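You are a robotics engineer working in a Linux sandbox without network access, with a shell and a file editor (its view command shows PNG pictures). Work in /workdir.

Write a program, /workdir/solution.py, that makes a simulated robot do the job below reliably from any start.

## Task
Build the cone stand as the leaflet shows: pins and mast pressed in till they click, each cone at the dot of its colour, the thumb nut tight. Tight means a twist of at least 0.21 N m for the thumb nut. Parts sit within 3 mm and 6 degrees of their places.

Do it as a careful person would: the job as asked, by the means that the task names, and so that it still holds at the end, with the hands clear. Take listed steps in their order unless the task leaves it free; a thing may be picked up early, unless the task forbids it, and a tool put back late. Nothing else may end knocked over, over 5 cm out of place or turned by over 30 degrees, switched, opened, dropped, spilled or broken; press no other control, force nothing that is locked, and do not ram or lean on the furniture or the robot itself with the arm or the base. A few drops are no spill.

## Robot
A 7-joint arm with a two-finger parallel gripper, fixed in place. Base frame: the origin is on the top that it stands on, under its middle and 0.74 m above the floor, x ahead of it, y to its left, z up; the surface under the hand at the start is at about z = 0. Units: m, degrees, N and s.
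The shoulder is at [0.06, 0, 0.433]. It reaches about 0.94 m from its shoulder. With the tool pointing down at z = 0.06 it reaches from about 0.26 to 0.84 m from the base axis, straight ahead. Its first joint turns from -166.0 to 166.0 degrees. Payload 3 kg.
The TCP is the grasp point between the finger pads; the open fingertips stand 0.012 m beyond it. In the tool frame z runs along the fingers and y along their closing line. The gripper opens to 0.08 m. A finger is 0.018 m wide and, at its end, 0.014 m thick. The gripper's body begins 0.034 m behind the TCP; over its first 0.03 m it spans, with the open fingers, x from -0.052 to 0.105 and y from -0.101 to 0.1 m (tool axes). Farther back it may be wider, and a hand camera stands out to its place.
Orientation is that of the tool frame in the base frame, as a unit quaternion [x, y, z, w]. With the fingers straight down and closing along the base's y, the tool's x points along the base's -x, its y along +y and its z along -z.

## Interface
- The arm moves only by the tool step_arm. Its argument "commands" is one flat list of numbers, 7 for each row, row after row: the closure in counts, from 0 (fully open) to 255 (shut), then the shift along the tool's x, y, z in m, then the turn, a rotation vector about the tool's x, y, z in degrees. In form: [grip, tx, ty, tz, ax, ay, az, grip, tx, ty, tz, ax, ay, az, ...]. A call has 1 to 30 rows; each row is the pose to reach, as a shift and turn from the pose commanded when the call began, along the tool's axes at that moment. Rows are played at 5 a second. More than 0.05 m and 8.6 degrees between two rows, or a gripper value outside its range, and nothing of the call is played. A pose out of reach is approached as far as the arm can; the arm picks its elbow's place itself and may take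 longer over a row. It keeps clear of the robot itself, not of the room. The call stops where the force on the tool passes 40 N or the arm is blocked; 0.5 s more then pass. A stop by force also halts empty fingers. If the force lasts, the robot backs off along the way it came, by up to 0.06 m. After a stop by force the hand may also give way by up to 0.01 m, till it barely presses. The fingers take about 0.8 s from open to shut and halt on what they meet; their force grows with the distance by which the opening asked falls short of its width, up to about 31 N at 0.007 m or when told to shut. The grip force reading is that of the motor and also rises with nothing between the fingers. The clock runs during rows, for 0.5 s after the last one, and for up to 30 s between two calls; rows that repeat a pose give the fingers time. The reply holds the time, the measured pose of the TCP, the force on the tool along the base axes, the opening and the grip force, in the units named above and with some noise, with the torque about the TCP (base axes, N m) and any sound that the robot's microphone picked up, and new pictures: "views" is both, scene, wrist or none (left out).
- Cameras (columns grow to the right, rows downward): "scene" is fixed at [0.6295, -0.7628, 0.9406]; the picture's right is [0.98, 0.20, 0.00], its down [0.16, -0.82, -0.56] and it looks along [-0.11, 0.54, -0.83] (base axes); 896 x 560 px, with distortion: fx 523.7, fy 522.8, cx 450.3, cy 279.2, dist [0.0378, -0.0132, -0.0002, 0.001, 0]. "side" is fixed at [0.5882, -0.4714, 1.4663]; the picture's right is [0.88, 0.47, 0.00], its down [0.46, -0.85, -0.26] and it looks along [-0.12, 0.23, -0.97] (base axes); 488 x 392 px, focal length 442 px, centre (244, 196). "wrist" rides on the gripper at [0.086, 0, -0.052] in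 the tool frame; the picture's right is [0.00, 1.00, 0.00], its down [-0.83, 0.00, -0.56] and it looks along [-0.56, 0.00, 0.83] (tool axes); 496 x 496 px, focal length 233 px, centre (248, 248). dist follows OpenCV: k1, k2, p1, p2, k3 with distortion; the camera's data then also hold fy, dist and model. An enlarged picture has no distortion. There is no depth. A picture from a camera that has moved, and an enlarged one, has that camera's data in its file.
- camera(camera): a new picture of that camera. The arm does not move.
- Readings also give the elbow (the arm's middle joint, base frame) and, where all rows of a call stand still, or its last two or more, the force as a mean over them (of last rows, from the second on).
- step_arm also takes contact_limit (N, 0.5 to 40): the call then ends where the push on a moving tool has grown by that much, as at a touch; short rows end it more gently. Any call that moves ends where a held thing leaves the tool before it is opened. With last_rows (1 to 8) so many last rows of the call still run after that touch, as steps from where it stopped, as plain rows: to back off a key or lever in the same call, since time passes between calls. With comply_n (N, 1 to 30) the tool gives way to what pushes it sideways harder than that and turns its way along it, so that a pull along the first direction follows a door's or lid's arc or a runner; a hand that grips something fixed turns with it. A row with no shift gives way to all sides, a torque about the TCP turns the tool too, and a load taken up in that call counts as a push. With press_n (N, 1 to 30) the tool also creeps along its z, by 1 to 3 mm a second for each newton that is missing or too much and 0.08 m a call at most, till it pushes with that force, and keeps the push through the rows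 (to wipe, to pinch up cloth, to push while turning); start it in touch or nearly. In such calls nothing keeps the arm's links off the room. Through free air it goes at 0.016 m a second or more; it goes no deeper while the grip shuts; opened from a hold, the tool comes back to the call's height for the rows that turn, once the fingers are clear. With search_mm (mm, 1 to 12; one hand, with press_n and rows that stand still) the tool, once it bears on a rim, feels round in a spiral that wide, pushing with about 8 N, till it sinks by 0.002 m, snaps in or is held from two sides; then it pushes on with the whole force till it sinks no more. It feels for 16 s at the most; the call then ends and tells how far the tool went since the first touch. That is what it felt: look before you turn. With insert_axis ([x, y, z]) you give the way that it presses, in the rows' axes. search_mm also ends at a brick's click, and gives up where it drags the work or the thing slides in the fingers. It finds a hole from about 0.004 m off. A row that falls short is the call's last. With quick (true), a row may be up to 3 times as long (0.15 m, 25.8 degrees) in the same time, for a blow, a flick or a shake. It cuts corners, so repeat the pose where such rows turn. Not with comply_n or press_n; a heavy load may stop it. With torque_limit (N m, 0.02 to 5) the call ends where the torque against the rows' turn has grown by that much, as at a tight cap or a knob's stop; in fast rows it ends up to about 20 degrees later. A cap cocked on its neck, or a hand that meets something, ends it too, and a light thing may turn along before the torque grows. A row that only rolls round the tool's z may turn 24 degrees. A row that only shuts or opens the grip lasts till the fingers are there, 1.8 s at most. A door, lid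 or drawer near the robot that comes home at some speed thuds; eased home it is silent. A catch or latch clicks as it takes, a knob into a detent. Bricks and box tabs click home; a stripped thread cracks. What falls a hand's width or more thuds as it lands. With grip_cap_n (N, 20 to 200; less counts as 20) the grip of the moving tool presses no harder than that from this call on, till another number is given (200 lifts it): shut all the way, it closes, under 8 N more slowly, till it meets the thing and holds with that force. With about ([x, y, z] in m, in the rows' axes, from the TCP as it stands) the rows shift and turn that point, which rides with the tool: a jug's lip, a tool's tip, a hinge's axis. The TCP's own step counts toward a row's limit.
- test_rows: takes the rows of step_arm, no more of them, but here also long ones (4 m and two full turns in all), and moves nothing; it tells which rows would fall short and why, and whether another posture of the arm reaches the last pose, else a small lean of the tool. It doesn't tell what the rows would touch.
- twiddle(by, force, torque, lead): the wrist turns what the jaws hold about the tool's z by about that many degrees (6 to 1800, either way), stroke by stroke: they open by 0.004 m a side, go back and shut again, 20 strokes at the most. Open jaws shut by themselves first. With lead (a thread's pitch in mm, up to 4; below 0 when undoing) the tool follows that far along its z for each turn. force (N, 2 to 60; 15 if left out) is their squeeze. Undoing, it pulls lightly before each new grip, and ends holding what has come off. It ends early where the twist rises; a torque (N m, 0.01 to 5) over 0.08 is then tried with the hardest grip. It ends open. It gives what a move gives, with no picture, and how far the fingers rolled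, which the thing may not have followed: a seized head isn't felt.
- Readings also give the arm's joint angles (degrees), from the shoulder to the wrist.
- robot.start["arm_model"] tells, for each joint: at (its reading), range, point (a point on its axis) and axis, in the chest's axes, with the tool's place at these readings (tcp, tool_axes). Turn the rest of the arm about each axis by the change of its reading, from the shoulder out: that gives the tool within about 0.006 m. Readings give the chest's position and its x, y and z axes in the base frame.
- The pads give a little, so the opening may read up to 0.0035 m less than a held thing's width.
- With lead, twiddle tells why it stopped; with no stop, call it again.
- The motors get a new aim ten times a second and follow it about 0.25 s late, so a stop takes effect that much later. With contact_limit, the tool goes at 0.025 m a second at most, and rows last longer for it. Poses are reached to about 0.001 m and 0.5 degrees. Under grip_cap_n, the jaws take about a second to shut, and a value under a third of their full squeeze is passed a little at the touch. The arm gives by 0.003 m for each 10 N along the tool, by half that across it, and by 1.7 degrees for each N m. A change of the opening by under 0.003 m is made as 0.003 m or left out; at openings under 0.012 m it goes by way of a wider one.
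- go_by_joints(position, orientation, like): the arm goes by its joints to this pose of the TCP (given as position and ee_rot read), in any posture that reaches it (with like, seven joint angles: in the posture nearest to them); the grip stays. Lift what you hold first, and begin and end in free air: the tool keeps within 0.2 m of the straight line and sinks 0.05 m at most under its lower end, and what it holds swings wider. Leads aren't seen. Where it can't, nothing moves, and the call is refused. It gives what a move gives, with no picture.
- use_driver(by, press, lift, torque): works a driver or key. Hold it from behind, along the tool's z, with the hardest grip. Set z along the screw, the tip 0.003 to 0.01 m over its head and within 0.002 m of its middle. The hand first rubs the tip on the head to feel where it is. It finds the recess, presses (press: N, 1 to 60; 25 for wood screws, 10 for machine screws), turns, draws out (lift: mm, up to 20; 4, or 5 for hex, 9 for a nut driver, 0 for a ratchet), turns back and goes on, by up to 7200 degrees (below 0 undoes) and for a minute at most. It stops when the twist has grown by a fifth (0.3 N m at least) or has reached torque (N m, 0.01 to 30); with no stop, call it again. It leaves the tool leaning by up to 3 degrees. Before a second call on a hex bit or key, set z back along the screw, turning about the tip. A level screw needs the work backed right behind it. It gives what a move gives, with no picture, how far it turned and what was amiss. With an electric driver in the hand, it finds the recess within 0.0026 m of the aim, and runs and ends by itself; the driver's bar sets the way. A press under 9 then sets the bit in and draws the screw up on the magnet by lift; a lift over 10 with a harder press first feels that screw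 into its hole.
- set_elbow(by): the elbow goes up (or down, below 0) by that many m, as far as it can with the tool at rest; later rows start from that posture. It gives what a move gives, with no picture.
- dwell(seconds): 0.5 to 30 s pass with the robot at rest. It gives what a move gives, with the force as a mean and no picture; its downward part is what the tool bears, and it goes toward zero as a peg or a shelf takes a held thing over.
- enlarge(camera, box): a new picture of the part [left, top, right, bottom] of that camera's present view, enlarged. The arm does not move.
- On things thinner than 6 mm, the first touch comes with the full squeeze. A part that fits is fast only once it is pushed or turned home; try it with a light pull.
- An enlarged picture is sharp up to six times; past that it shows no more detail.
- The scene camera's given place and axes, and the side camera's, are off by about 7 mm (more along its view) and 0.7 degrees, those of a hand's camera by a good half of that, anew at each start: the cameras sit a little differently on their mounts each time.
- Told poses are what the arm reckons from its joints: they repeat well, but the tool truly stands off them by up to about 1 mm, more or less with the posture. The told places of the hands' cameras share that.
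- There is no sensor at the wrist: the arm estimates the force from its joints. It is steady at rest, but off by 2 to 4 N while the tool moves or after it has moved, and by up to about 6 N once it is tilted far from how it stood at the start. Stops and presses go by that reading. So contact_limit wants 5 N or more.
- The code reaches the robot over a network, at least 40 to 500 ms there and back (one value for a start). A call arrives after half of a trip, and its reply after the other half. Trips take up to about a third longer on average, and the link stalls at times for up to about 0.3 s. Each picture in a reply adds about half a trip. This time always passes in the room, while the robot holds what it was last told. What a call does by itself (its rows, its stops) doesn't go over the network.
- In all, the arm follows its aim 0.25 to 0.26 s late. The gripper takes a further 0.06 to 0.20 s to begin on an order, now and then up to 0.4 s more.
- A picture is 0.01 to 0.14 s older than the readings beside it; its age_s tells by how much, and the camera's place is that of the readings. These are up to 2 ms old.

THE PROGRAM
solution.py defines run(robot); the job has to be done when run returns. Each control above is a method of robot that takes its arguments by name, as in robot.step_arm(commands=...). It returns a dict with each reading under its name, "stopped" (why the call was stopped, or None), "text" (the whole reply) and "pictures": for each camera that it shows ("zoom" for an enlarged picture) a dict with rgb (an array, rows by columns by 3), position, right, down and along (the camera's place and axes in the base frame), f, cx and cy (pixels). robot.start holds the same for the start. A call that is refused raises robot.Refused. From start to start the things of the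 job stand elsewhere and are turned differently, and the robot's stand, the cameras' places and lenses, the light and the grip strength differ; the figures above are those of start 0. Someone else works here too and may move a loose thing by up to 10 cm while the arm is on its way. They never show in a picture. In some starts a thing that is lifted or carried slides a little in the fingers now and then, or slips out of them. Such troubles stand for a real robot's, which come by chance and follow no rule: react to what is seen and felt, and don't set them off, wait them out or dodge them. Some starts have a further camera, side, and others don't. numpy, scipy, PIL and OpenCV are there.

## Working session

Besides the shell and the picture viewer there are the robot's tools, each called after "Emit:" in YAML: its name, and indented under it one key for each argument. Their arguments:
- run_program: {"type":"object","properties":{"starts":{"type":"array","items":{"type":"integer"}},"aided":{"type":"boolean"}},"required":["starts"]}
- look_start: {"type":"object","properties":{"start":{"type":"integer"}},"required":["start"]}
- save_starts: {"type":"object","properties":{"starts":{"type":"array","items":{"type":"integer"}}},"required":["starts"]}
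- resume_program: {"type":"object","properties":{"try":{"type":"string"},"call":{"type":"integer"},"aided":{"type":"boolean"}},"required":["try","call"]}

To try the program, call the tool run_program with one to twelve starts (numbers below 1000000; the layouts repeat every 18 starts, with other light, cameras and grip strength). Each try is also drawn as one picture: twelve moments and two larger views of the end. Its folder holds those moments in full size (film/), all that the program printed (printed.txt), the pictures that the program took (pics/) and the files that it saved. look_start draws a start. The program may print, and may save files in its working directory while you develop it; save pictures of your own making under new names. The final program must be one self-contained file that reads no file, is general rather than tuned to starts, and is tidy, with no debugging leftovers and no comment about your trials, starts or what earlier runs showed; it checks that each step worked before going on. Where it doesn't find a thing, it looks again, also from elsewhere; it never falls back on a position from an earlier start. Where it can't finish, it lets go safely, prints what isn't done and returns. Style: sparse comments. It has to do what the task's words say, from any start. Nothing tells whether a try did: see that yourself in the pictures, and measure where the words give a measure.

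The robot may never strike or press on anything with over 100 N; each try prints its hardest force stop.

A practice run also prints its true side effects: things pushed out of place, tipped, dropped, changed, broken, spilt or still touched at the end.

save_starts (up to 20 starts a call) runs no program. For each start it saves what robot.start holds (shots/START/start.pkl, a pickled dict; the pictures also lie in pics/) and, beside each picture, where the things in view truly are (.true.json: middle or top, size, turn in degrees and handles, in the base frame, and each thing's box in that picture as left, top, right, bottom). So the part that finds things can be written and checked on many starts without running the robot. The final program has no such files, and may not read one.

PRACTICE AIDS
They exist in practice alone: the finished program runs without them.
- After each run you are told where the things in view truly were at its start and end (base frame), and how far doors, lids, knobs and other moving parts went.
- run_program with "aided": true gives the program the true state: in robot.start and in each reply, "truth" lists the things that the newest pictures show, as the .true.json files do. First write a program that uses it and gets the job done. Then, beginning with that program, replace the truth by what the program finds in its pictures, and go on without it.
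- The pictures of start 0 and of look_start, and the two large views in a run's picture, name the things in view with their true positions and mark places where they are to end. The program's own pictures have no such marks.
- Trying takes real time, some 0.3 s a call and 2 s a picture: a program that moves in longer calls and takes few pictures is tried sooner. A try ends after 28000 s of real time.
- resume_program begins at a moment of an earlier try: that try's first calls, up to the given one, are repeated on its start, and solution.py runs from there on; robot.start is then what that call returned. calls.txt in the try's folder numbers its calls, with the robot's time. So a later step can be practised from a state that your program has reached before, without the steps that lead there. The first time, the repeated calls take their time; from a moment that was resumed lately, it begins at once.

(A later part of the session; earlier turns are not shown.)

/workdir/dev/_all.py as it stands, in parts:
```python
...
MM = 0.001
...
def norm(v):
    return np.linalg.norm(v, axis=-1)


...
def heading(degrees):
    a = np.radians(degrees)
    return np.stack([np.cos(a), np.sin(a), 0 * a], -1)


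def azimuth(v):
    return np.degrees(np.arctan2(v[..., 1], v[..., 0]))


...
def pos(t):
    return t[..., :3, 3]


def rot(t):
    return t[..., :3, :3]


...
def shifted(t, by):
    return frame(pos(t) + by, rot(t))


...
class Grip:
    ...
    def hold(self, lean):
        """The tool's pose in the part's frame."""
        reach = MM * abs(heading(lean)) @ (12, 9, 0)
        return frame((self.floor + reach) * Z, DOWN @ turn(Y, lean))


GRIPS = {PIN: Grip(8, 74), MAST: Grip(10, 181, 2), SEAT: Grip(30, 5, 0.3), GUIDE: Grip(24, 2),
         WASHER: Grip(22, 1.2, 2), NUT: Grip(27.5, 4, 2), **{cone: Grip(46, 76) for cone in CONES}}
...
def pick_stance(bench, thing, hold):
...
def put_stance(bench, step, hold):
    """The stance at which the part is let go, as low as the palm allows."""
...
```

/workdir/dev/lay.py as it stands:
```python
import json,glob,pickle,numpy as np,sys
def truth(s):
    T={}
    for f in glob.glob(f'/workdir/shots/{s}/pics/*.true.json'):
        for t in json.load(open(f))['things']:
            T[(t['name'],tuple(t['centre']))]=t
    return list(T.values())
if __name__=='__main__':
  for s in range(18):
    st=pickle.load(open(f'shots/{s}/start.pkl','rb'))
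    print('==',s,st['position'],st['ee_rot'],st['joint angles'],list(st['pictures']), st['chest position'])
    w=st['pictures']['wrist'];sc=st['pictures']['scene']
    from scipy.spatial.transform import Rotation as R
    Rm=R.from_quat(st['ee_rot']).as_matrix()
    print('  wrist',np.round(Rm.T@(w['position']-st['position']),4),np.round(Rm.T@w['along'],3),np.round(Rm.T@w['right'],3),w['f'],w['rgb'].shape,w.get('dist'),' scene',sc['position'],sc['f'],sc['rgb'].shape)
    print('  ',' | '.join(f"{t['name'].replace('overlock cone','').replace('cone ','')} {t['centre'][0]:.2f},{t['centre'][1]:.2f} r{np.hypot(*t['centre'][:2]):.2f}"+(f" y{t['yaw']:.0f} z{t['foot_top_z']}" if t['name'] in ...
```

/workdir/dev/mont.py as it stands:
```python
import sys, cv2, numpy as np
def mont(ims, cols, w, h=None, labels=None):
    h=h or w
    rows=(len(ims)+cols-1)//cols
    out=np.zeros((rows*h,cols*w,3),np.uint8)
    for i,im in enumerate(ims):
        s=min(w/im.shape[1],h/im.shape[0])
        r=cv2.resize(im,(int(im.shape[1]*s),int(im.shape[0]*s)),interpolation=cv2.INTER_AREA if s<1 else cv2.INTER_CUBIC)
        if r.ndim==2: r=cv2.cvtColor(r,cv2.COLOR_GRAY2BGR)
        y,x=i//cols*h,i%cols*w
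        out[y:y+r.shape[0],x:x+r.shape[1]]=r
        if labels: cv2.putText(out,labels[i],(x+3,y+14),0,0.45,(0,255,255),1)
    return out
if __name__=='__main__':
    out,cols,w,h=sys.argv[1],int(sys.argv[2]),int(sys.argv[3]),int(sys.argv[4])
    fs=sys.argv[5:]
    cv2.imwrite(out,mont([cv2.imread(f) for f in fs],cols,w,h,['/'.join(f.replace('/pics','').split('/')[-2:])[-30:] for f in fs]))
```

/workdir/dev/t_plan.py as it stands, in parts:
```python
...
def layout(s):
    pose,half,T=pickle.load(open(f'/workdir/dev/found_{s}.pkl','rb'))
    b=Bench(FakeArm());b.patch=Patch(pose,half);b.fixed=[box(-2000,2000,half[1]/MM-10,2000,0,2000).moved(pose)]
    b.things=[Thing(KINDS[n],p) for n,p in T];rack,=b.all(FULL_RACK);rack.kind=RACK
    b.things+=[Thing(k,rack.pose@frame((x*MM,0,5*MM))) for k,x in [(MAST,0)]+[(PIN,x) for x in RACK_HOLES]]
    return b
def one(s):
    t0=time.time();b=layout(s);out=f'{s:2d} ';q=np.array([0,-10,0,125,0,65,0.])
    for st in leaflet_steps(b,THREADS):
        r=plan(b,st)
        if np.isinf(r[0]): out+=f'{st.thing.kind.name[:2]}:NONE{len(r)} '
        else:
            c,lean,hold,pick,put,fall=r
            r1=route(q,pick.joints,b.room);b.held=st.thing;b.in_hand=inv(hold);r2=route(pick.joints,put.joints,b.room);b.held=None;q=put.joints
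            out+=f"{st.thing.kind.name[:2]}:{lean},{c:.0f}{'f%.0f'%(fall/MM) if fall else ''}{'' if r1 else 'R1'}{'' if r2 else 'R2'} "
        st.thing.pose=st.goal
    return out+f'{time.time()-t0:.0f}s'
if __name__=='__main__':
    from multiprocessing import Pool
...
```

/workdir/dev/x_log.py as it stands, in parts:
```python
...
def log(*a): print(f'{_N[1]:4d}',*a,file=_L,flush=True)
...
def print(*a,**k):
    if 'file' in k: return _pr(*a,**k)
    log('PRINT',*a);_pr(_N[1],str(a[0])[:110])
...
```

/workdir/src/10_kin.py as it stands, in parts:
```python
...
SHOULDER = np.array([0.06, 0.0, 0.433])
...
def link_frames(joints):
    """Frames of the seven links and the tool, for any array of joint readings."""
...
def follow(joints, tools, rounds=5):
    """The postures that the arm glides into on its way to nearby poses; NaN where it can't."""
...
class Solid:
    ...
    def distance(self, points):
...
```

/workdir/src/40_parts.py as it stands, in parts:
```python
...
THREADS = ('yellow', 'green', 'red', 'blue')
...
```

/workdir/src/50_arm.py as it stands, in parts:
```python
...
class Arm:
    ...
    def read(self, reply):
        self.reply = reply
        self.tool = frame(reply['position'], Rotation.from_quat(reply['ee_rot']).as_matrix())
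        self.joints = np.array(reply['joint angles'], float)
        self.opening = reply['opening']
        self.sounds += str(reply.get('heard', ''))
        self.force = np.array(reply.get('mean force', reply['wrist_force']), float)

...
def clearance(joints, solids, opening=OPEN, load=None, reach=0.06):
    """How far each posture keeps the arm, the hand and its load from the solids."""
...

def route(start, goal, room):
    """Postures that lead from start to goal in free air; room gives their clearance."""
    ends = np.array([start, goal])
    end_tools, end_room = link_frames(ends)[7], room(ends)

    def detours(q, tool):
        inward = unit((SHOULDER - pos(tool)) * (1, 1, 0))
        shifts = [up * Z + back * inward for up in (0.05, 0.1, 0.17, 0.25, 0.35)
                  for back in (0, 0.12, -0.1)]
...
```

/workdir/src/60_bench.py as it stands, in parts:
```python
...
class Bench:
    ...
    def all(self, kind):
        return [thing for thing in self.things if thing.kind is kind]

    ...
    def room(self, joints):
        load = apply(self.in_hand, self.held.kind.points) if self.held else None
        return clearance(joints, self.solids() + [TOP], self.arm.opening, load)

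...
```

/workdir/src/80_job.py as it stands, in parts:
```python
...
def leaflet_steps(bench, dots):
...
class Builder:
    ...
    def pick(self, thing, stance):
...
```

```bash
cd /workdir && cat > dev/l.sh <<'E'
#!/bin/bash
# usage: l.sh run from to
awk -v a=$2 -v b=$3 '$1>=a&&$1<=b' /workdir/runs/$1/log.txt | sed "s/  */ /g; s/step_arm //; s/'contact_limit'/cl/; s/\[ /[/g" | cut -c1-${4:-140}
E
chmod +x dev/l.sh; dev/l.sh 012_start32 165 206; echo; dev/l.sh 012_start32 262 300; echo; dev/l.sh 012_start33 425 445
```

```text
 166 fit 25 ['pin'] [187.2 338.3 5. ] 0.85 n75 [-0.22 0.41 0. 0. 0. 0. ]
 168 fit 26 ['pin'] [186.96 338.41 5. ] 0.90 n81 [-0.24 0.1 0. 0. 0. 0. ]
 169 {cl: 12} [186.8 338. 93.2] F [1.1 -2.6 -1. ] op 24.5 
 172 fit 27 ['pin'] hand 0.75 n66 [-0.35 -0.27 -0.24 0.06 -0.09 0.19]
 176 fit 28 ['base'] [538.57 283.04 0. ] 0.86 n615 [0.01 -0.19 0. 0. 0. 0. ]
 177 fit 29 ['pin'] hand 0.62 n65 [-0.26 0.08 0.71 -0.12 0.34 -0.4 ]
 178 fit 30 ['pin'] hand 0.20 n44 [0.12 0.02 0.26 0.05 0.48 0.05]
 178 fit 31 ['pin'] hand 0.18 n44 [-0.51 -0.01 0.14 -0.03 0.28 -0.04]
 178 fit 32 ['pin'] hand 0.52 n36 [0.11 -0.05 -0.39 -0.13 0.67 -0.49]
 178 fit 33 ['pin'] hand 0.68 n55 [-1.91 -0.01 0.91 -0.26 0.71 -0.5 ]
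 178 fit 34 ['pin'] hand 0.70 n70 [2.18 0.02 -0.41 -0.05 -0.91 -0.13]
 178 fit 35 ['pin'] hand 0.70 n70 [2.04 0.03 -0.13 -0.03 -1.81 -0.14]
 178 fit 36 ['pin'] hand 0.51 n82 [-1.04 0.02 -0.1 -0.16 -1.4 -0.14]
 178 fit 37 ['pin'] hand 0.37 n98 [-2.21 0.03 0.19 -0.23 -1.49 -0. ]
 178 fit 38 ['pin'] hand 0.34 n89 [-1.73 0.05 -0.4 0.06 -0.61 -0.26]
 181 fit 39 ['base'] [538.6 282.86 0. ] 0.85 n702 [0.03 -0.19 0. 0. 0. -0.03]
 182 fit 40 ['pin'] hand 0.37 n56 [-0. 0.02 0.19 0.2 2.95 0.98]
 183 fit 41 ['pin'] hand 0.19 n49 [-0.74 -0.06 -0.35 -0.19 -1.45 -0.71]
 183 fit 42 ['pin'] hand 0.28 n44 [0.94 -0.65 -0.17 -1.48 -0.29 0.64]
 183 fit 43 ['pin'] hand 0.16 n49 [-0.37 -0.11 0.1 -0.23 1.03 0.38]
 183 fit 44 ['pin'] hand 0.50 n42 [-0.52 0.22 0.25 0.04 2.23 0.02]
 183 fit 45 ['pin'] hand 0.55 n53 [-0.92 0.16 1.07 0.08 2.73 0.14]
 183 fit 46 ['pin'] hand 0.57 n69 [1.72 -0.19 -0.25 0.13 -1.24 1.15]
 183 fit 47 ['pin'] hand 0.57 n69 [1.72 -0.19 -0.25 0.13 -1.24 1.15]
 183 fit 48 ['pin'] hand 0.49 n97 [0.8 -0.11 -0.93 -0.05 0.08 0.65]
 183 fit 49 ['pin'] hand 0.33 n97 [-0.89 -0.16 0.42 -0.51 -1.4 1.22]
 186 fit 50 ['base'] [538.55 282.88 0. ] 0.86 n612 [-0.05 0.02 0. 0. 0. 0.01]
 187 fit 51 ['pin'] hand 0.50 n67 [0.09 0.3 -0.03 -0.17 -0.05 -0.74]
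 188 fit 52 ['pin'] hand 0.38 n23 [-0.29 0.23 -2.3 0.48 7.13 0.32]
 188 fit 53 ['pin'] hand 0.37 n20 [-0.39 0.19 -1.14 0.43 2.87 0.25]
 188 fit 54 ['pin'] hand 0.59 n54 [-1.24 0.27 0.29 -0.14 1.75 -1.13]
 188 fit 55 ['pin'] hand 0.59 n54 [-1.24 0.27 0.29 -0.14 1.75 -1.13]
 188 fit 56 ['pin'] hand 0.63 n67 [2.51 0.35 -2.17 0.14 3.33 -1.21]
 188 fit 57 ['pin'] hand 0.50 n90 [2.6 0.13 -0.38 -0.24 1. -1.02]
 188 fit 58 ['pin'] hand 0.47 n98 [-0.1 0.15 -0.01 -0.37 0.23 -1.13]
 188 fit 59 ['pin'] hand 0.37 n102 [0.33 0.18 -0.99 -0.37 0.33 -1.21]
 188 fit 60 ['pin'] hand 0.31 n90 [0.03 0.3 0.07 -0.21 0.12 -2.12]
 191 fit 61 ['base'] [538.77 282.89 0. ] 0.86 n600 [0.22 0.01 0. 0. 0. 0. ]
 192 fit 62 ['pin'] hand 0.58 n66 [0.29 -0.12 -0.22 0.03 -0.21 0.18]
 193 fit 63 ['pin'] hand 0.24 n55 [0.01 -0.08 0.56 -0.23 -0.75 0.12]
 193 fit 64 ['pin'] hand 0.00 n10 [-0. 0. 0. -0. 0. 0.]
 193 fit 65 ['pin'] hand 0.35 n51 [0.66 0.21 -1.27 0.26 3.52 -0.87]
 193 fit 66 ['pin'] hand 0.45 n73 [-0.01 -0.01 -0.25 -0.09 -0.29 -0.13]
 193 fit 67 ['pin'] hand 0.78 n64 [2.38 -0.02 -1.26 0.13 0.09 0.17]
 193 fit 68 ['pin'] hand 0.46 n92 [0.89 0.17 -1.18 0.65 0.61 -0.95]
 193 fit 69 ['pin'] hand 0.47 n100 [0.13 -0.06 0.93 -0.03 -1.14 0.32]
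 193 fit 70 ['pin'] hand 0.41 n95 [-0.99 -0.1 0.91 -0.06 -3.83 0.75]
 193 fit 71 ['pin'] hand 0.34 n101 [-2.64 -0.03 2.06 0.27 -3.19 -0.24]
 196 fit 72 ['base'] [538.52 282.85 0. ] 0.86 n615 [-0.24 -0.03 0. 0. 0. 0.01]
 197 fit 73 ['pin'] hand 0.62 n66 [-0.51 -0.05 0.11 -0. 0.21 -0.01]
 198 fit 74 ['pin'] hand 0.17 n36 [2.03 -0.23 -0.64 -0.43 -0.69 0.23]
 198 fit 75 ['pin'] hand 0.15 n42 [-1.22 -0.03 0.21 -0.05 0.96 0.04]
 198 fit 76 ['pin'] hand 0.33 n19 [0.15 -0.2 -0.29 0.19 0. 1.45]
 198 fit 77 ['pin'] hand 0.67 n58 [-2.05 -0.17 1.04 0.1 1.65 -0.41]
 198 fit 78 ['pin'] hand 0.71 n69 [1.92 -0.14 -1.11 -0.08 -0. 0.5 ]
 198 fit 79 ['pin'] hand 0.71 n69 [2.23 -0.13 -0.17 -0.08 -1.63 0.55]
 198 fit 80 ['pin'] hand 0.57 n80 [-1.05 -0.17 -0.46 -0.2 -1.34 0.83]
 198 fit 81 ['pin'] hand 0.35 n76 [-1.97 -0.05 -0.86 0.35 -0.87 0. ]
 198 fit 82 ['pin'] hand 0.28 n78 [-0.44 -0.17 -0.67 0.54 -1.66 -0.19]
 198 PRINT pin: it does not stay still
 199 dwell {'seconds': 1} [655.8 273.6 153.7] F [2.57 0.14 -2.48] op 7.7 
 200 fit 83 ['pin'] hand 0.55 n67 [0.66 -0.02 -0.33 0.02 -0.18 0.08]
 201 fit 84 ['pin'] hand 0.39 n28 [0.44 0.07 -3.04 0.17 11.98 0.26]
 201 fit 85 ['pin'] hand 0.36 n22 [0.21 0.1 -0.51 0.22 3.38 0.45]
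 201 fit 86 ['pin'] hand 0.59 n48 [-0.44 0.3 0.01 0.15 3.48 -0.47]
 201 fit 87 ['pin'] hand 0.64 n57 [0.18 -0.07 -0.94 -0.38 2.07 -0.17]
 201 fit 88 ['pin'] hand 0.58 n71 [1.29 0.16 -1.32 0.44 0.14 -0.88]
 201 fit 89 ['pin'] hand 0.56 n72 [0.87 0.17 -0.22 0.5 -1.23 -1.04]
 201 fit 90 ['pin'] hand 0.39 n100 [-0.32 0.03 0.28 -0.18 0.32 -0.16]
 201 fit 91 ['pin'] hand 0.29 n99 [1.06 0.1 -0.8 0.44 1.04 -1.11]
 201 fit 92 ['pin'] hand 0.22 n88 [-1.26 0.05 -0.3 0.15 -0.55 -0.58]
 204 fit 93 ['base'] [538.71 283.13 0. ] 0.85 n701 [0.19 0.27 0. 0. 0. 0.02]
 205 fit 94 ['pin'] hand 0.40 n56 [0.02 0.22 0.04 -0.08 -0.13 -0.72]
 206 fit 95 ['pin'] hand 0.47 n14 [0.09 0. -0.14 -0. -0.09 -0.05]
 206 fit 96 ['pin'] hand 0.39 n25 [-1.1 0.07 -3.36 0.36 10.29 0.75]
 206 fit 97 ['pin'] hand 0.38 n27 [-0.97 0.07 0.2 0.36 0.57 0.55]
 206 fit 98 ['pin'] hand 0.56 n50 [-0.32 0.31 0.05 0.15 0.18 -0.85]
 206 fit 99 ['pin'] hand 0.70 n61 [1.56 0.28 -0.73 0.07 0.33 -0.33]
 206 fit 100 ['pin'] hand 0.68 n68 [2.2 0.19 -1.22 0.24 -0.6 -0.5 ]
 206 fit 101 ['pin'] hand 0.59 n74 [0.32 -0.04 -1.16 0.3 0.2 0.61]
 206 fit 102 ['pin'] hand 0.36 n98 [1.25 0.14 -0.19 0.39 -0.71 -1.63]
 206 fit 103 ['pin'] hand 0.28 n97 [-0.49 0.17 -0.04 0.18 -0.74 -1.94]

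 264 fit 128 ['seat'] [332.69 -38.31 0. ] 0.92 n188 [0.03 -0.19 0. 0. 0. 0. ]
 266 fit 129 ['seat'] [332.61 -38.41 0. ] 0.92 n189 [-0.08 -0.1 0. 0. 0. 0. ]
 267 {cl: 12} [332.6 -38.4 19.3] F [0.8 -0.5 -0.9] op 45.9 
 270 fit 130 ['seat'] hand 0.93 n130 [-0.17 -0.48 -0.32 0.02 -0.16 -0.07]
 271 go_by_joints {} [433.9 7.8 93.1] F [2.2 1.2 -1.7] op 0.0 the held thing left the tool 
 271 PRINT seat: the arm was stopped on its way: the held thing left the tool; the commanded pose is now the measured one
 272 dwell {'seconds': 1} [433.9 7.4 93.1] F [2.27 1.04 -1.55] op 0.0 
 277 fit 131 ['seat'] [383.54 -45.41 60.95] 0.05 n196 [-0.55 0.17 0. -0. 0. -0. ]
 277 SEEK seat [381.42 -46.91 60.95]

 426 fit 99 ['mast'] hand 0.79 n189 [-0.21 -0.22 0.5 -0. 0.7 -0.03]
 429 fit 100 ['base'] [466.21 322.15 0. ] 0.75 n231 [-0.55 0.32 0. 0. 0. -0.5 ]
 430 fit 101 ['mast'] hand 0.83 n188 [0.27 0.22 -0.59 0.02 0.49 0.14]
 433 fit 102 ['base'] [467.15 322.03 0. ] 0.72 n230 [0.93 -0.12 0. 0. 0. 0.67]
 434 fit 103 ['mast'] hand 0.83 n190 [-0.6 -0.31 0.09 -0.01 -0.08 -0.42]
 436 fit 104 ['base'] [466.5 322.15 0. ] 0.78 n210 [1.85 0.12 0. 0. 0. -0.49]
 437 fit 105 ['mast'] hand 0.83 n188 [-0.59 0.04 -0.06 -0.06 0.69 0.1 ]
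 439 {cl: 10} [467.4 362.8 229.8] F [1.1 1.3 0.9] op 9.8 stopped in row 4: TOUCH 
 440 {'press_n': 9, 'search_mm': 3} [467.2 359.4 230. ] F [0.5 1.11 6.78] op 9.8 {'the tool went since the first touch': [0.0003, -0.0033, -
 441 {cl: 10} [467.8 361.1 229.6] F [0.7 1.7 1.6] op 9.8 stopped in row 4: TOUCH 
 442 {'press_n': 9, 'search_mm': 3} [469.3 359.2 229.9] F [0.05 1.64 6.77] op 9.8 {'the tool went since the first touch': [0.0011, -0.0025, 
 443 {cl: 10} [469. 358.4 229.5] F [-0.3 2.9 0.4] op 9.8 stopped in row 3: TOUCH 
 444 {'press_n': 9, 'search_mm': 3} [466.8 357.5 229.9] F [0.39 2.44 6.99] op 9.8 {'the tool went since the first touch': [-0.002, -0.0008, 
 444 PRINT mast: it does not go down
```

```bash
cd /workdir && python dev/mont.py v/a.png 4 450 450 runs/012_start32/fits/{027,029,034,040}.jpg runs/012_start33/fits/{099,104,105,102}.jpg; grep -A18 '^#440' runs/012_start33/texts.txt | tail -n 6 | cut -c1-300; dev/l.sh 012_start33 445 545 | grep -E "hand|cl:|snap" | cut -c1-100 | tail -n 22
```

```text
chest position: [-0.0001, -0.0, 0.433]
chest axes: [[1.0, 0.0, 0.0001], [0.0, 1.0, 0.0001], [-0.0001, -0.0001, 1.0]]
#441 step_arm {'contact_limit': 10}
clock: 811.4
position: [0.4678, 0.3611, 0.2296]
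ee_rot: [1.0, 0.02, -0.013, 0.0]
 492 fit 125 ['mast'] hand 0.67 n186 [-0.02 0. 0.06 0.04 0.16 0. ]
 495 fit 127 ['mast'] hand 0.61 n186 [-0.37 -0.4 -0.12 0.06 0.77 0.08]
 496 fit 128 ['mast'] hand 0.43 n107 [1.12 -0.08 -0.02 -1.49 2.77 -2.81]
 496 fit 129 ['mast'] hand 0.43 n150 [1.94 -0.13 0.5 0.73 2.89 0.96]
 496 fit 130 ['mast'] hand 0.74 n189 [-1.32 -0.33 2.78 -0.13 7.66 -1.08]
 496 fit 131 ['mast'] hand 0.84 n189 [-4.57 -0.1 4.52 -0.15 1.77 -1.08]
 496 fit 132 ['mast'] hand 0.58 n188 [-3.09 -0.17 4.44 0.12 0.83 -0.92]
 496 fit 133 ['mast'] hand 0.73 n164 [0.6 -0.1 0.07 -0.03 -0.88 0.87]
 496 fit 134 ['mast'] hand 0.56 n168 [-1.05 -0.17 -2.8 -0.48 0.62 1.41]
 496 fit 135 ['mast'] hand 0.38 n152 [-1.44 -0.13 2.71 -0.21 1.16 0.2 ]
 496 fit 136 ['mast'] hand 0.45 n111 [-3.36 -0.28 2.15 -0.45 5.1 -0.46]
 502 fit 138 ['mast'] hand 0.82 n188 [-0.05 -0.12 0.36 0.01 0.17 0.08]
 505 fit 140 ['mast'] hand 0.89 n189 [0.19 0.16 -0.03 -0.03 -0.07 0.2 ]
 507 {cl: 10} [470.1 362.9 230. ] F [0. 1.4 0.3] op 9.8 stopped in row 4: TOUCH 
 509 {cl: 10} [467.5 362.3 229.9] F [0.4 2. -0.6] op 9.8 stopped in row 3: TOUCH 
 511 {cl: 10} [467.1 360.2 230. ] F [1.1 2.2 0.6] op 9.8 stopped in row 3: TOUCH 
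 515 fit 141 ['mast'] hand 0.88 n187 [-0.2 0.28 0.3 -0.24 -0.2 0.29]
 519 fit 143 ['mast'] hand 0.86 n187 [-0.36 -0.12 0.14 -0.11 0.18 -0.15]
 522 fit 145 ['mast'] hand 0.88 n188 [0.2 -0.04 0.1 0.06 -0.49 -0.03]
 524 {cl: 10} [465.5 361.1 203.3] F [-0.3 1.6 0.4] op 9.8 stopped in row 12: TOUCH 
 530 {} [465.9 361.5 202. ] F [-4.8 -1. 22.8] op 9.8 {'heard': 'snap'}
 545 {cl: 12} [439.6 102.2 14.5] F [0.6 1.7 0.9] op 39.9 
```

View /workdir/v/a.png

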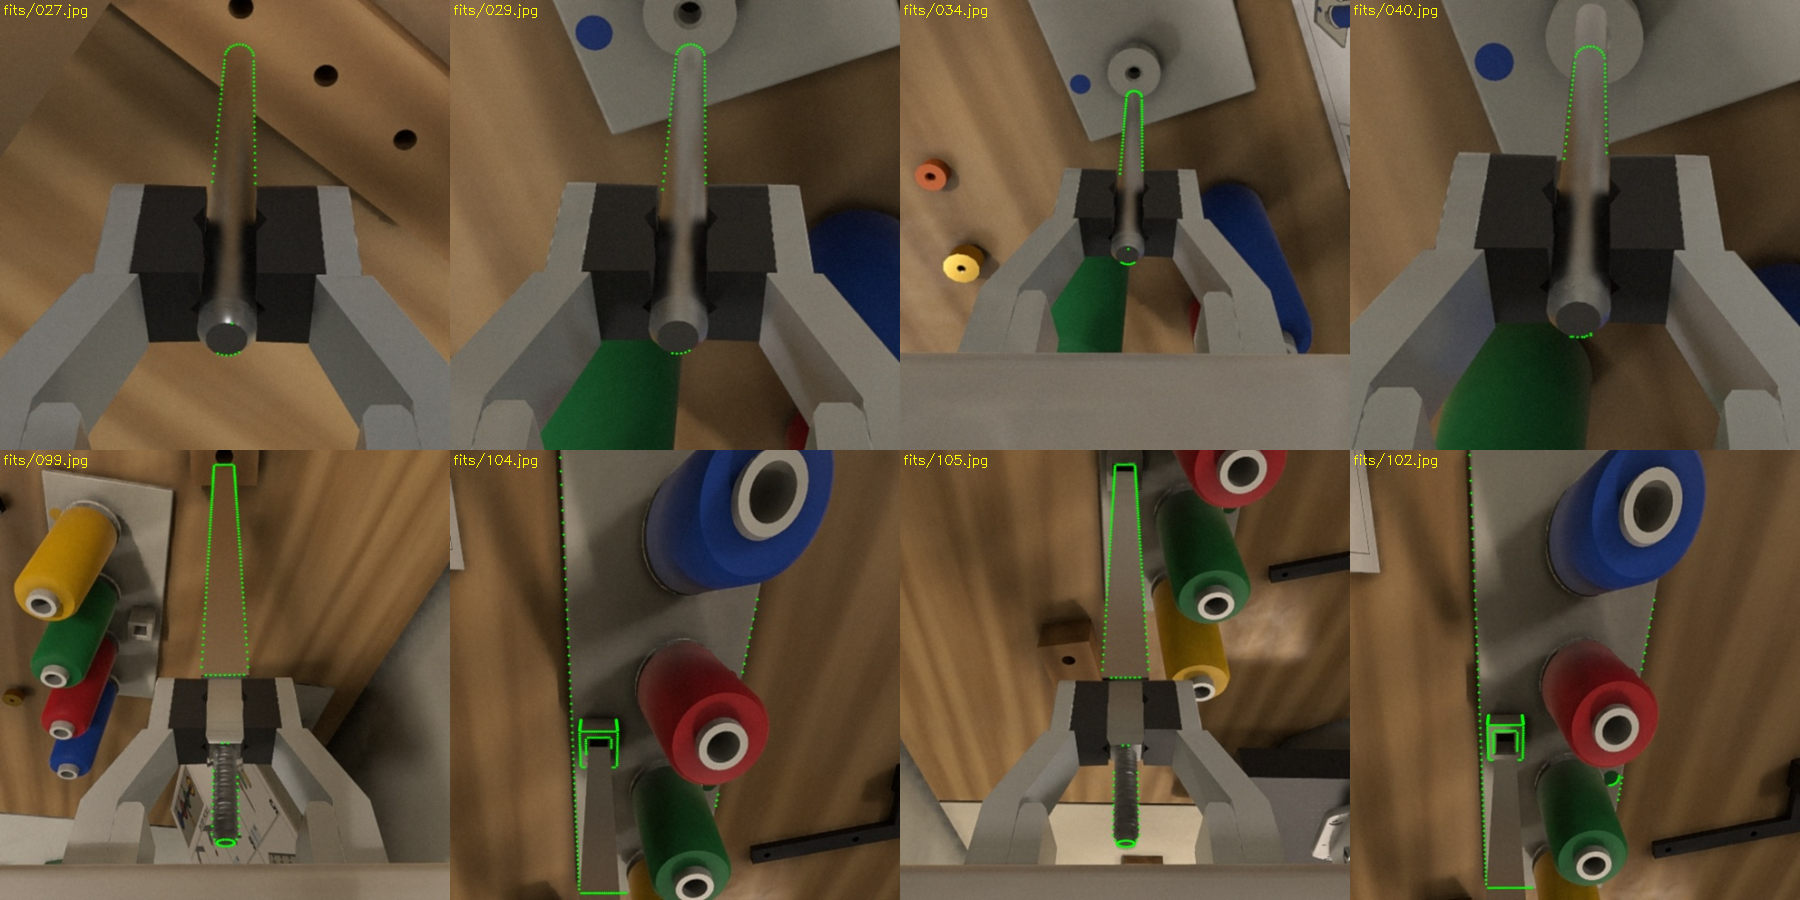

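```bash
cd /workdir && cat >> dev/lib.py <<'E'
import re,ast
def texts(run):
    out={}
    for blk in open(f'/workdir/runs/{run}/texts.txt').read().split('\n#'):
        L=blk.lstrip('#').split('\n');d={'call':L[0].split()[1],'args':L[0]}
        for l in L[1:]:
            k,_,v=l.partition(': ')
            try: d[k]=np.array(ast.literal_eval(v))
            except Exception: d[k]=v
        out[int(L[0].split()[0])]=d
    return out
E
cat > /tmp/a.py <<'E'
exec(open('/workdir/dev/lib.py').read())
T=texts('012_start32');prev=None;R=[]
for n,d in T.items():
    if 'position' not in d: prev=None;continue
    if prev is not None and d['call']=='go_by_joints' and prev['call']=='go_by_joints': R.append((abs(d['joint angles']-prev['joint angles'])[:6].max(),abs(d['joint angles']-prev['joint angles'])[6],norm(d['position']-prev['position']),d['clock']-prev['clock']))
    prev=d
print(np.round(sorted(R),2)[::4])
T=texts('012_start26')
for n in range(346,356):
    if n in T and 'position' in T[n]: print(n,T[n]['call'],T[n]['position'],T[n]['joint angles'])
T=texts('012_start29');print([ (T[n]['position'],T[n]['joint angles']) for n in (181,183) if 'position' in T[n]])
E
python /tmp/a.py; grep -h search_mm runs/012_start{26,32}/log.txt | cut -c1-150; dev/l.sh 012_start32 300 320 | grep PICK; grep -h hand runs/012_start{26,32,33}/log.txt | grep -v -E "pin|mast" | sed 's/  */ /g;s/\[ /[/g' | tr -d '[]' | awk '{m=0;for(i=NF-5;i<=NF;i++){a=$i<0?-$i:$i;if(a>m)m=a}; if(m>1||$(NF-7)<0.7)print}' | cut -c1-100 | head -n 20
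```

```text
[[  6.3    2.4    0.05   1.4 ]
 [ 22.5   13.8    0.29   2.4 ]
 [ 44.8  164.4    0.36   4.9 ]
 [ 51.6  250.9    0.43   7.1 ]
 [ 60.1  185.3    0.47   5.5 ]]
346 step_arm [0.902  0.2031 0.1327] [  14.3   76.1   -1.4   51.1   -2.7   20.9 -173.4]
348 step_arm [0.9016 0.2027 0.0906] [  14.    85.3   -1.    40.4   -3.2   22.5 -173.1]
349 step_arm [0.9016 0.2027 0.0906] [  14.    85.3   -1.1   40.4   -3.2   22.5 -173.1]
350 step_arm [0.9016 0.2029 0.1606] [  13.8   71.3   -0.4   55.8   -4.4   21.1 -172.5]
352 go_by_joints [0.9012 0.2028 0.3301] [  12.4   52.7    2.    64.    -6.4   31.6 -172.3]
354 dwell [0.9015 0.2031 0.3304] [  12.4   52.8    2.    64.    -6.4   31.5 -172.3]
[(array([0.2   , 0.2777, 0.1685]), array([ 65.1,   4.9,   3. , 160.2, -37.7,  34.6, -22.1])), (array([0.2   , 0.2778, 0.1685]), array([ 65.1,   5. ,   3. , 160.2, -37.7,  34.6, -22.1]))]
 304 PICK seat [426.2 -2.79 0. ] lean 0 cost 0.7
 421 fit 166 'green cone' hand 0.23 n209 -0.1 -0.57 -0.02 -0.11 -0.5 -0.01
 422 fit 167 'green cone' hand 0.29 n121 -3.64 -0.06 1.78 0.07 1.63 0.09
 422 fit 168 'green cone' hand 0.32 n161 2.62 -0.06 -1.49 0.05 -0.43 -0.27
 422 fit 169 'green cone' hand 0.29 n196 1.27 -0.16 -0.55 -0.62 -0.61 -1.8 
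 422 fit 170 'green cone' hand 0.35 n212 -2.96 -0.02 2.1 -0.34 2.39 -0.32
 422 fit 171 'green cone' hand 0.44 n216 -5.69 0.12 3.41 -0.37 4.12 0.03
 422 fit 172 'green cone' hand 0.47 n218 -2.51 0.34 1.27 0.07 2.97 -1.08
 422 fit 173 'green cone' hand 0.43 n164 -1.4 -0.21 0.17 1.32 1.27 -0.45
 422 fit 174 'green cone' hand 0.28 n168 0.33 0.07 -0.02 1.5 -1.16 -3.26
 422 fit 175 'green cone' hand 0.21 n156 -1.45 -0.67 0.82 1.43 -0.58 -0.17
 427 fit 177 'green cone' hand 0.41 n218 0.17 -0.1 0.03 0.32 0.55 -0.4 
 428 fit 178 'green cone' hand 0.27 n168 1.65 0.51 -0.76 -0.43 -0.76 -0.08
 428 fit 179 'green cone' hand 0.32 n202 1.24 -0.11 0.4 0.66 0.98 0.62
 428 fit 180 'green cone' hand 0.88 n220 -1.96 -0.37 0.84 -0.55 6.86 -0.17
 428 fit 181 'green cone' hand 0.88 n222 -1.17 -0.38 0.11 -0.56 1.1 0.16
 428 fit 182 'green cone' hand 0.87 n222 2.84 -0.31 -0.03 -0.55 -2.68 0.8 
 428 fit 183 'green cone' hand 0.40 n235 0.87 -0.24 0.54 -0.57 -0.1 2.09
 428 fit 184 'green cone' hand 0.34 n224 0.51 -0.02 -0.01 0.22 -0.27 -0.15
 428 fit 185 'green cone' hand 0.24 n174 0.24 -0.09 -0.2 0.66 -0.58 -0.64
 428 fit 186 'green cone' hand 0.27 n172 -0.37 -0.14 -0.15 0.35 0.31 0.8 
```

```bash
cd /workdir && python - <<'E'
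p='/workdir/src/50_arm.py';s=open(p).read()
s=s[:s.index("def route(")]+'''def route(start, goal, room, margin):
    """Postures that lead from start to goal in free air; room gives their clearance."""
    ends = np.array([start, goal])
    end_tools, end_room = link_frames(ends)[7], room(ends)
    end_margin = np.minimum(0.6 * end_room, end_room - 2 * MM)

    def is_free(a, b):
        path = np.linspace(a, b, int(abs(b - a).max() / 1.5) + 4)
        tools = link_frames(path)[7]
        places = pos(tools)
        off_line = norm(places - np.linspace(places[0], places[-1], len(path))).max()
        if off_line > 0.15 or places[:, 2].min() < places[[0, -1], 2].min() - 0.03:
            return False
        apart = np.maximum(norm(places[:, None] - pos(end_tools)) - 0.08, 0)
        turned = abs(rot(tools)[:, None] - rot(end_tools)).max((2, 3))
        needed = np.minimum((end_margin + 0.1 * apart + 0.015 * turned).min(1), margin)
        return all(np.all(room(path[::every]) >= needed[::every]) for every in (7, 1))

    def detours(q, tool):
        out = azimuth(pos(tool) - SHOULDER)
        shifts = [up * Z + aside for up in (0.04, 0.09, 0.16, 0.24, 0.34)
                  for aside in (0, *0.1 * heading(out + np.arange(0, 360, 90)))]
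        raised = follow(np.tile(q, (len(shifts), 1)), shifted(tool, np.array(shifts)), 8)
        raised = [[other] for other in raised[room(raised) > margin] if is_free(q, other)]
        ready = np.array([out, -10, 0, 125, 0, 65, q[6]])
        ways = [[q] + rest for rest in [[]] + raised]
        return ways + [way + [ready] for way in ways if is_free(way[-1], ready)][:1]

    def effort(pair):
        stops = np.array(pair[0] + pair[1][::-1])
        return np.sum(norm(np.diff(stops, axis=0) * (1, 1, 0.5, 1, 0.4, 0.4, 0.2)) + 10)

    if is_free(start, goal):
        return [goal]
    pairs = itertools.product(detours(start, end_tools[0]), detours(goal, end_tools[1]))
    for up, down in sorted(pairs, key=effort):
        legs = np.linspace(up[-1], down[-1], int(abs(up[-1] - down[-1])[:4].max() / 60) + 2)
        if all(is_free(a, b) for a, b in zip(legs, legs[1:])):
            return up[1:] + list(legs[1:-1]) + down[::-1]
    return None

'''
open(p,'w').write(s)
p='/workdir/dev/t_plan.py';s=open(p).read()
s=s.replace("r1=route(q,pick.joints,b.room)","r1=rt(q,pick.joints,b.room)").replace("r2=route(","r2=rt(").replace("{'' if r1 else 'R1'}{'' if r2 else 'R2'}","{r1}{r2}")
s=s.replace("def one(","def rt(a,b,room):\n    for m,t in ((.025,''),(.012,'r'),(.005,'rr')):\n        if route(a,b,room,m): return t\n    return 'R!'\ndef one(")
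s=s.replace("            out+=f\"{st","            if c>8 or r1 or r2: out+=f\"{st")
open(p,'w').write(s)
E
OMP_NUM_THREADS=1 python dev/t_plan.py | tr '\n' '|'; cat > /tmp/a.py <<'E'
exec(open('/workdir/dev/t_plan.py').read().split("if __name__")[0])
for s,i in ((1,6),(2,11),(3,15),(3,14),(5,14)):
    b=layout(s);S=leaflet_steps(b,THREADS)
    for st in S[:i]: st.thing.pose=st.goal
    st=S[i];t=st.thing
    print(s,t.kind.name,pos(t.pose),'goal',pos(st.goal),'wall',b.fixed[0].distance(pos(st.goal)).round(3),[(o.kind.name,round(min(x.distance(pos(t.pose)) for x in o.solids),3)) for o in b.things if o is not t and min(x.distance(pos(t.pose)) for x in o.solids)<.1])
    print('  ',[(l,round(pick_stance(b,t,GRIPS[t.kind].hold(l)).cost,1).item() if np.isfinite(pick_stance(b,t,GRIPS[t.kind].hold(l)).cost) else '-',float(np.round(put_stance(b,st,GRIPS[t.kind].hold(l))[0].cost,1))) for l in (-52,-42,-32,-16,0,16,32,42,47,52,60)])
E
python /tmp/a.py | sed 's/np.float64//g'
```

```text
 0 pi:8,4rR! se:42,7rr 37s| 1 se:NONE1 30s| 2 se:-24,8f34 bl:NONE6 30s| 3 pi:-42,12 pi:-16,10R!R! se:42,5r wa:32,10 th:NONE1 31s| 4 28s| 5 wa:NONE1 28s| 6 26s| 7 se:-16,7f36rrrr 30s| 8 28s| 9 30s|10 28s|11 28s|12 pi:16,9R!rr pi:8,10rr pi:-32,10 pi:32,9 se:32,16f30 ma:-32,9 24s|13 pi:42,8 27s|14 28s|15 re:-42,9 30s|16 28s|17 30s|1 seat [0.318  0.5969 0.    ] goal [0.5494 0.3313 0.026 ] wall 0.293 []
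   [(-52, '-', inf), (-42, '-', 5.5), (-32, '-', 5.1), (-16, '-', 4.3), (0, '-', 4.2), (16, '-', 4.4), (32, '-', 5.5), (42, '-', 3.8), (47, '-', 2.8), (52, '-', 2.6), (60, '-', 2.6)]
2 blue cone [0.7918 0.3374 0.    ] goal [0.5157 0.6031 0.03  ] wall 0.041 [('leaflet', (0.094)), ('thumb nut', (0.064))]
   [(-52, 2.0, inf), (-42, 1.6, inf), (-32, 1.3, inf), (-16, 1.3, inf), (0, '-', inf), (16, 1.3, inf), (32, 1.3, inf), (42, 1.6, inf), (47, 1.9, inf), (52, 2.0, inf), (60, 2.1, inf)]
3 thumb nut [ 0.1376 -0.5816  0.    ] goal [ 0.2811 -0.4899  0.218 ] wall 0.279 [('base', (0.048)), ('red cone', (0.085)), ('blue cone', (0.08)), ('seat', (0.082)), ('seat', (0.078)), ('pin', (0.098))]
   [(-52, '-', 0.6), (-42, '-', 0.6), (-32, '-', 0.6), (-16, 8.1, 0.6), (0, '-', 0.6), (16, '-', 0.6), (32, 1.7, 0.6), (42, 1.4, 0.6), (47, 1.5, 0.6), (52, 1.8, 0.6), (60, '-', 0.6)]
3 washer [ 0.2537 -0.7403  0.    ] goal [ 0.2811 -0.4899  0.21  ] wall 0.279 [('base', (0.089))]
   [(-52, '-', 0.7), (-42, '-', 0.7), (-32, '-', 0.7), (-16, '-', 0.7), (0, '-', 0.7), (16, '-', 0.7), (32, 4.2, 0.7), (42, 9.6, 0.7), (47, 8.0, 0.7), (52, 8.0, 0.7), (60, '-', 0.7)]
5 washer [ 0.8042 -0.3724  0.    ] goal [ 0.571  -0.1269  0.21  ] wall 0.312 [('leaflet', (0.08))]
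   [(-52, '-', 0.7), (-42, '-', 0.7), (-32, '-', 0.7), (-16, '-', 0.7), (0, '-', 0.7), (16, '-', 0.7), (32, '-', 0.7), (42, '-', 0.7), (47, '-', 0.7), (52, '-', 0.7), (60, '-', 0.7)]
```

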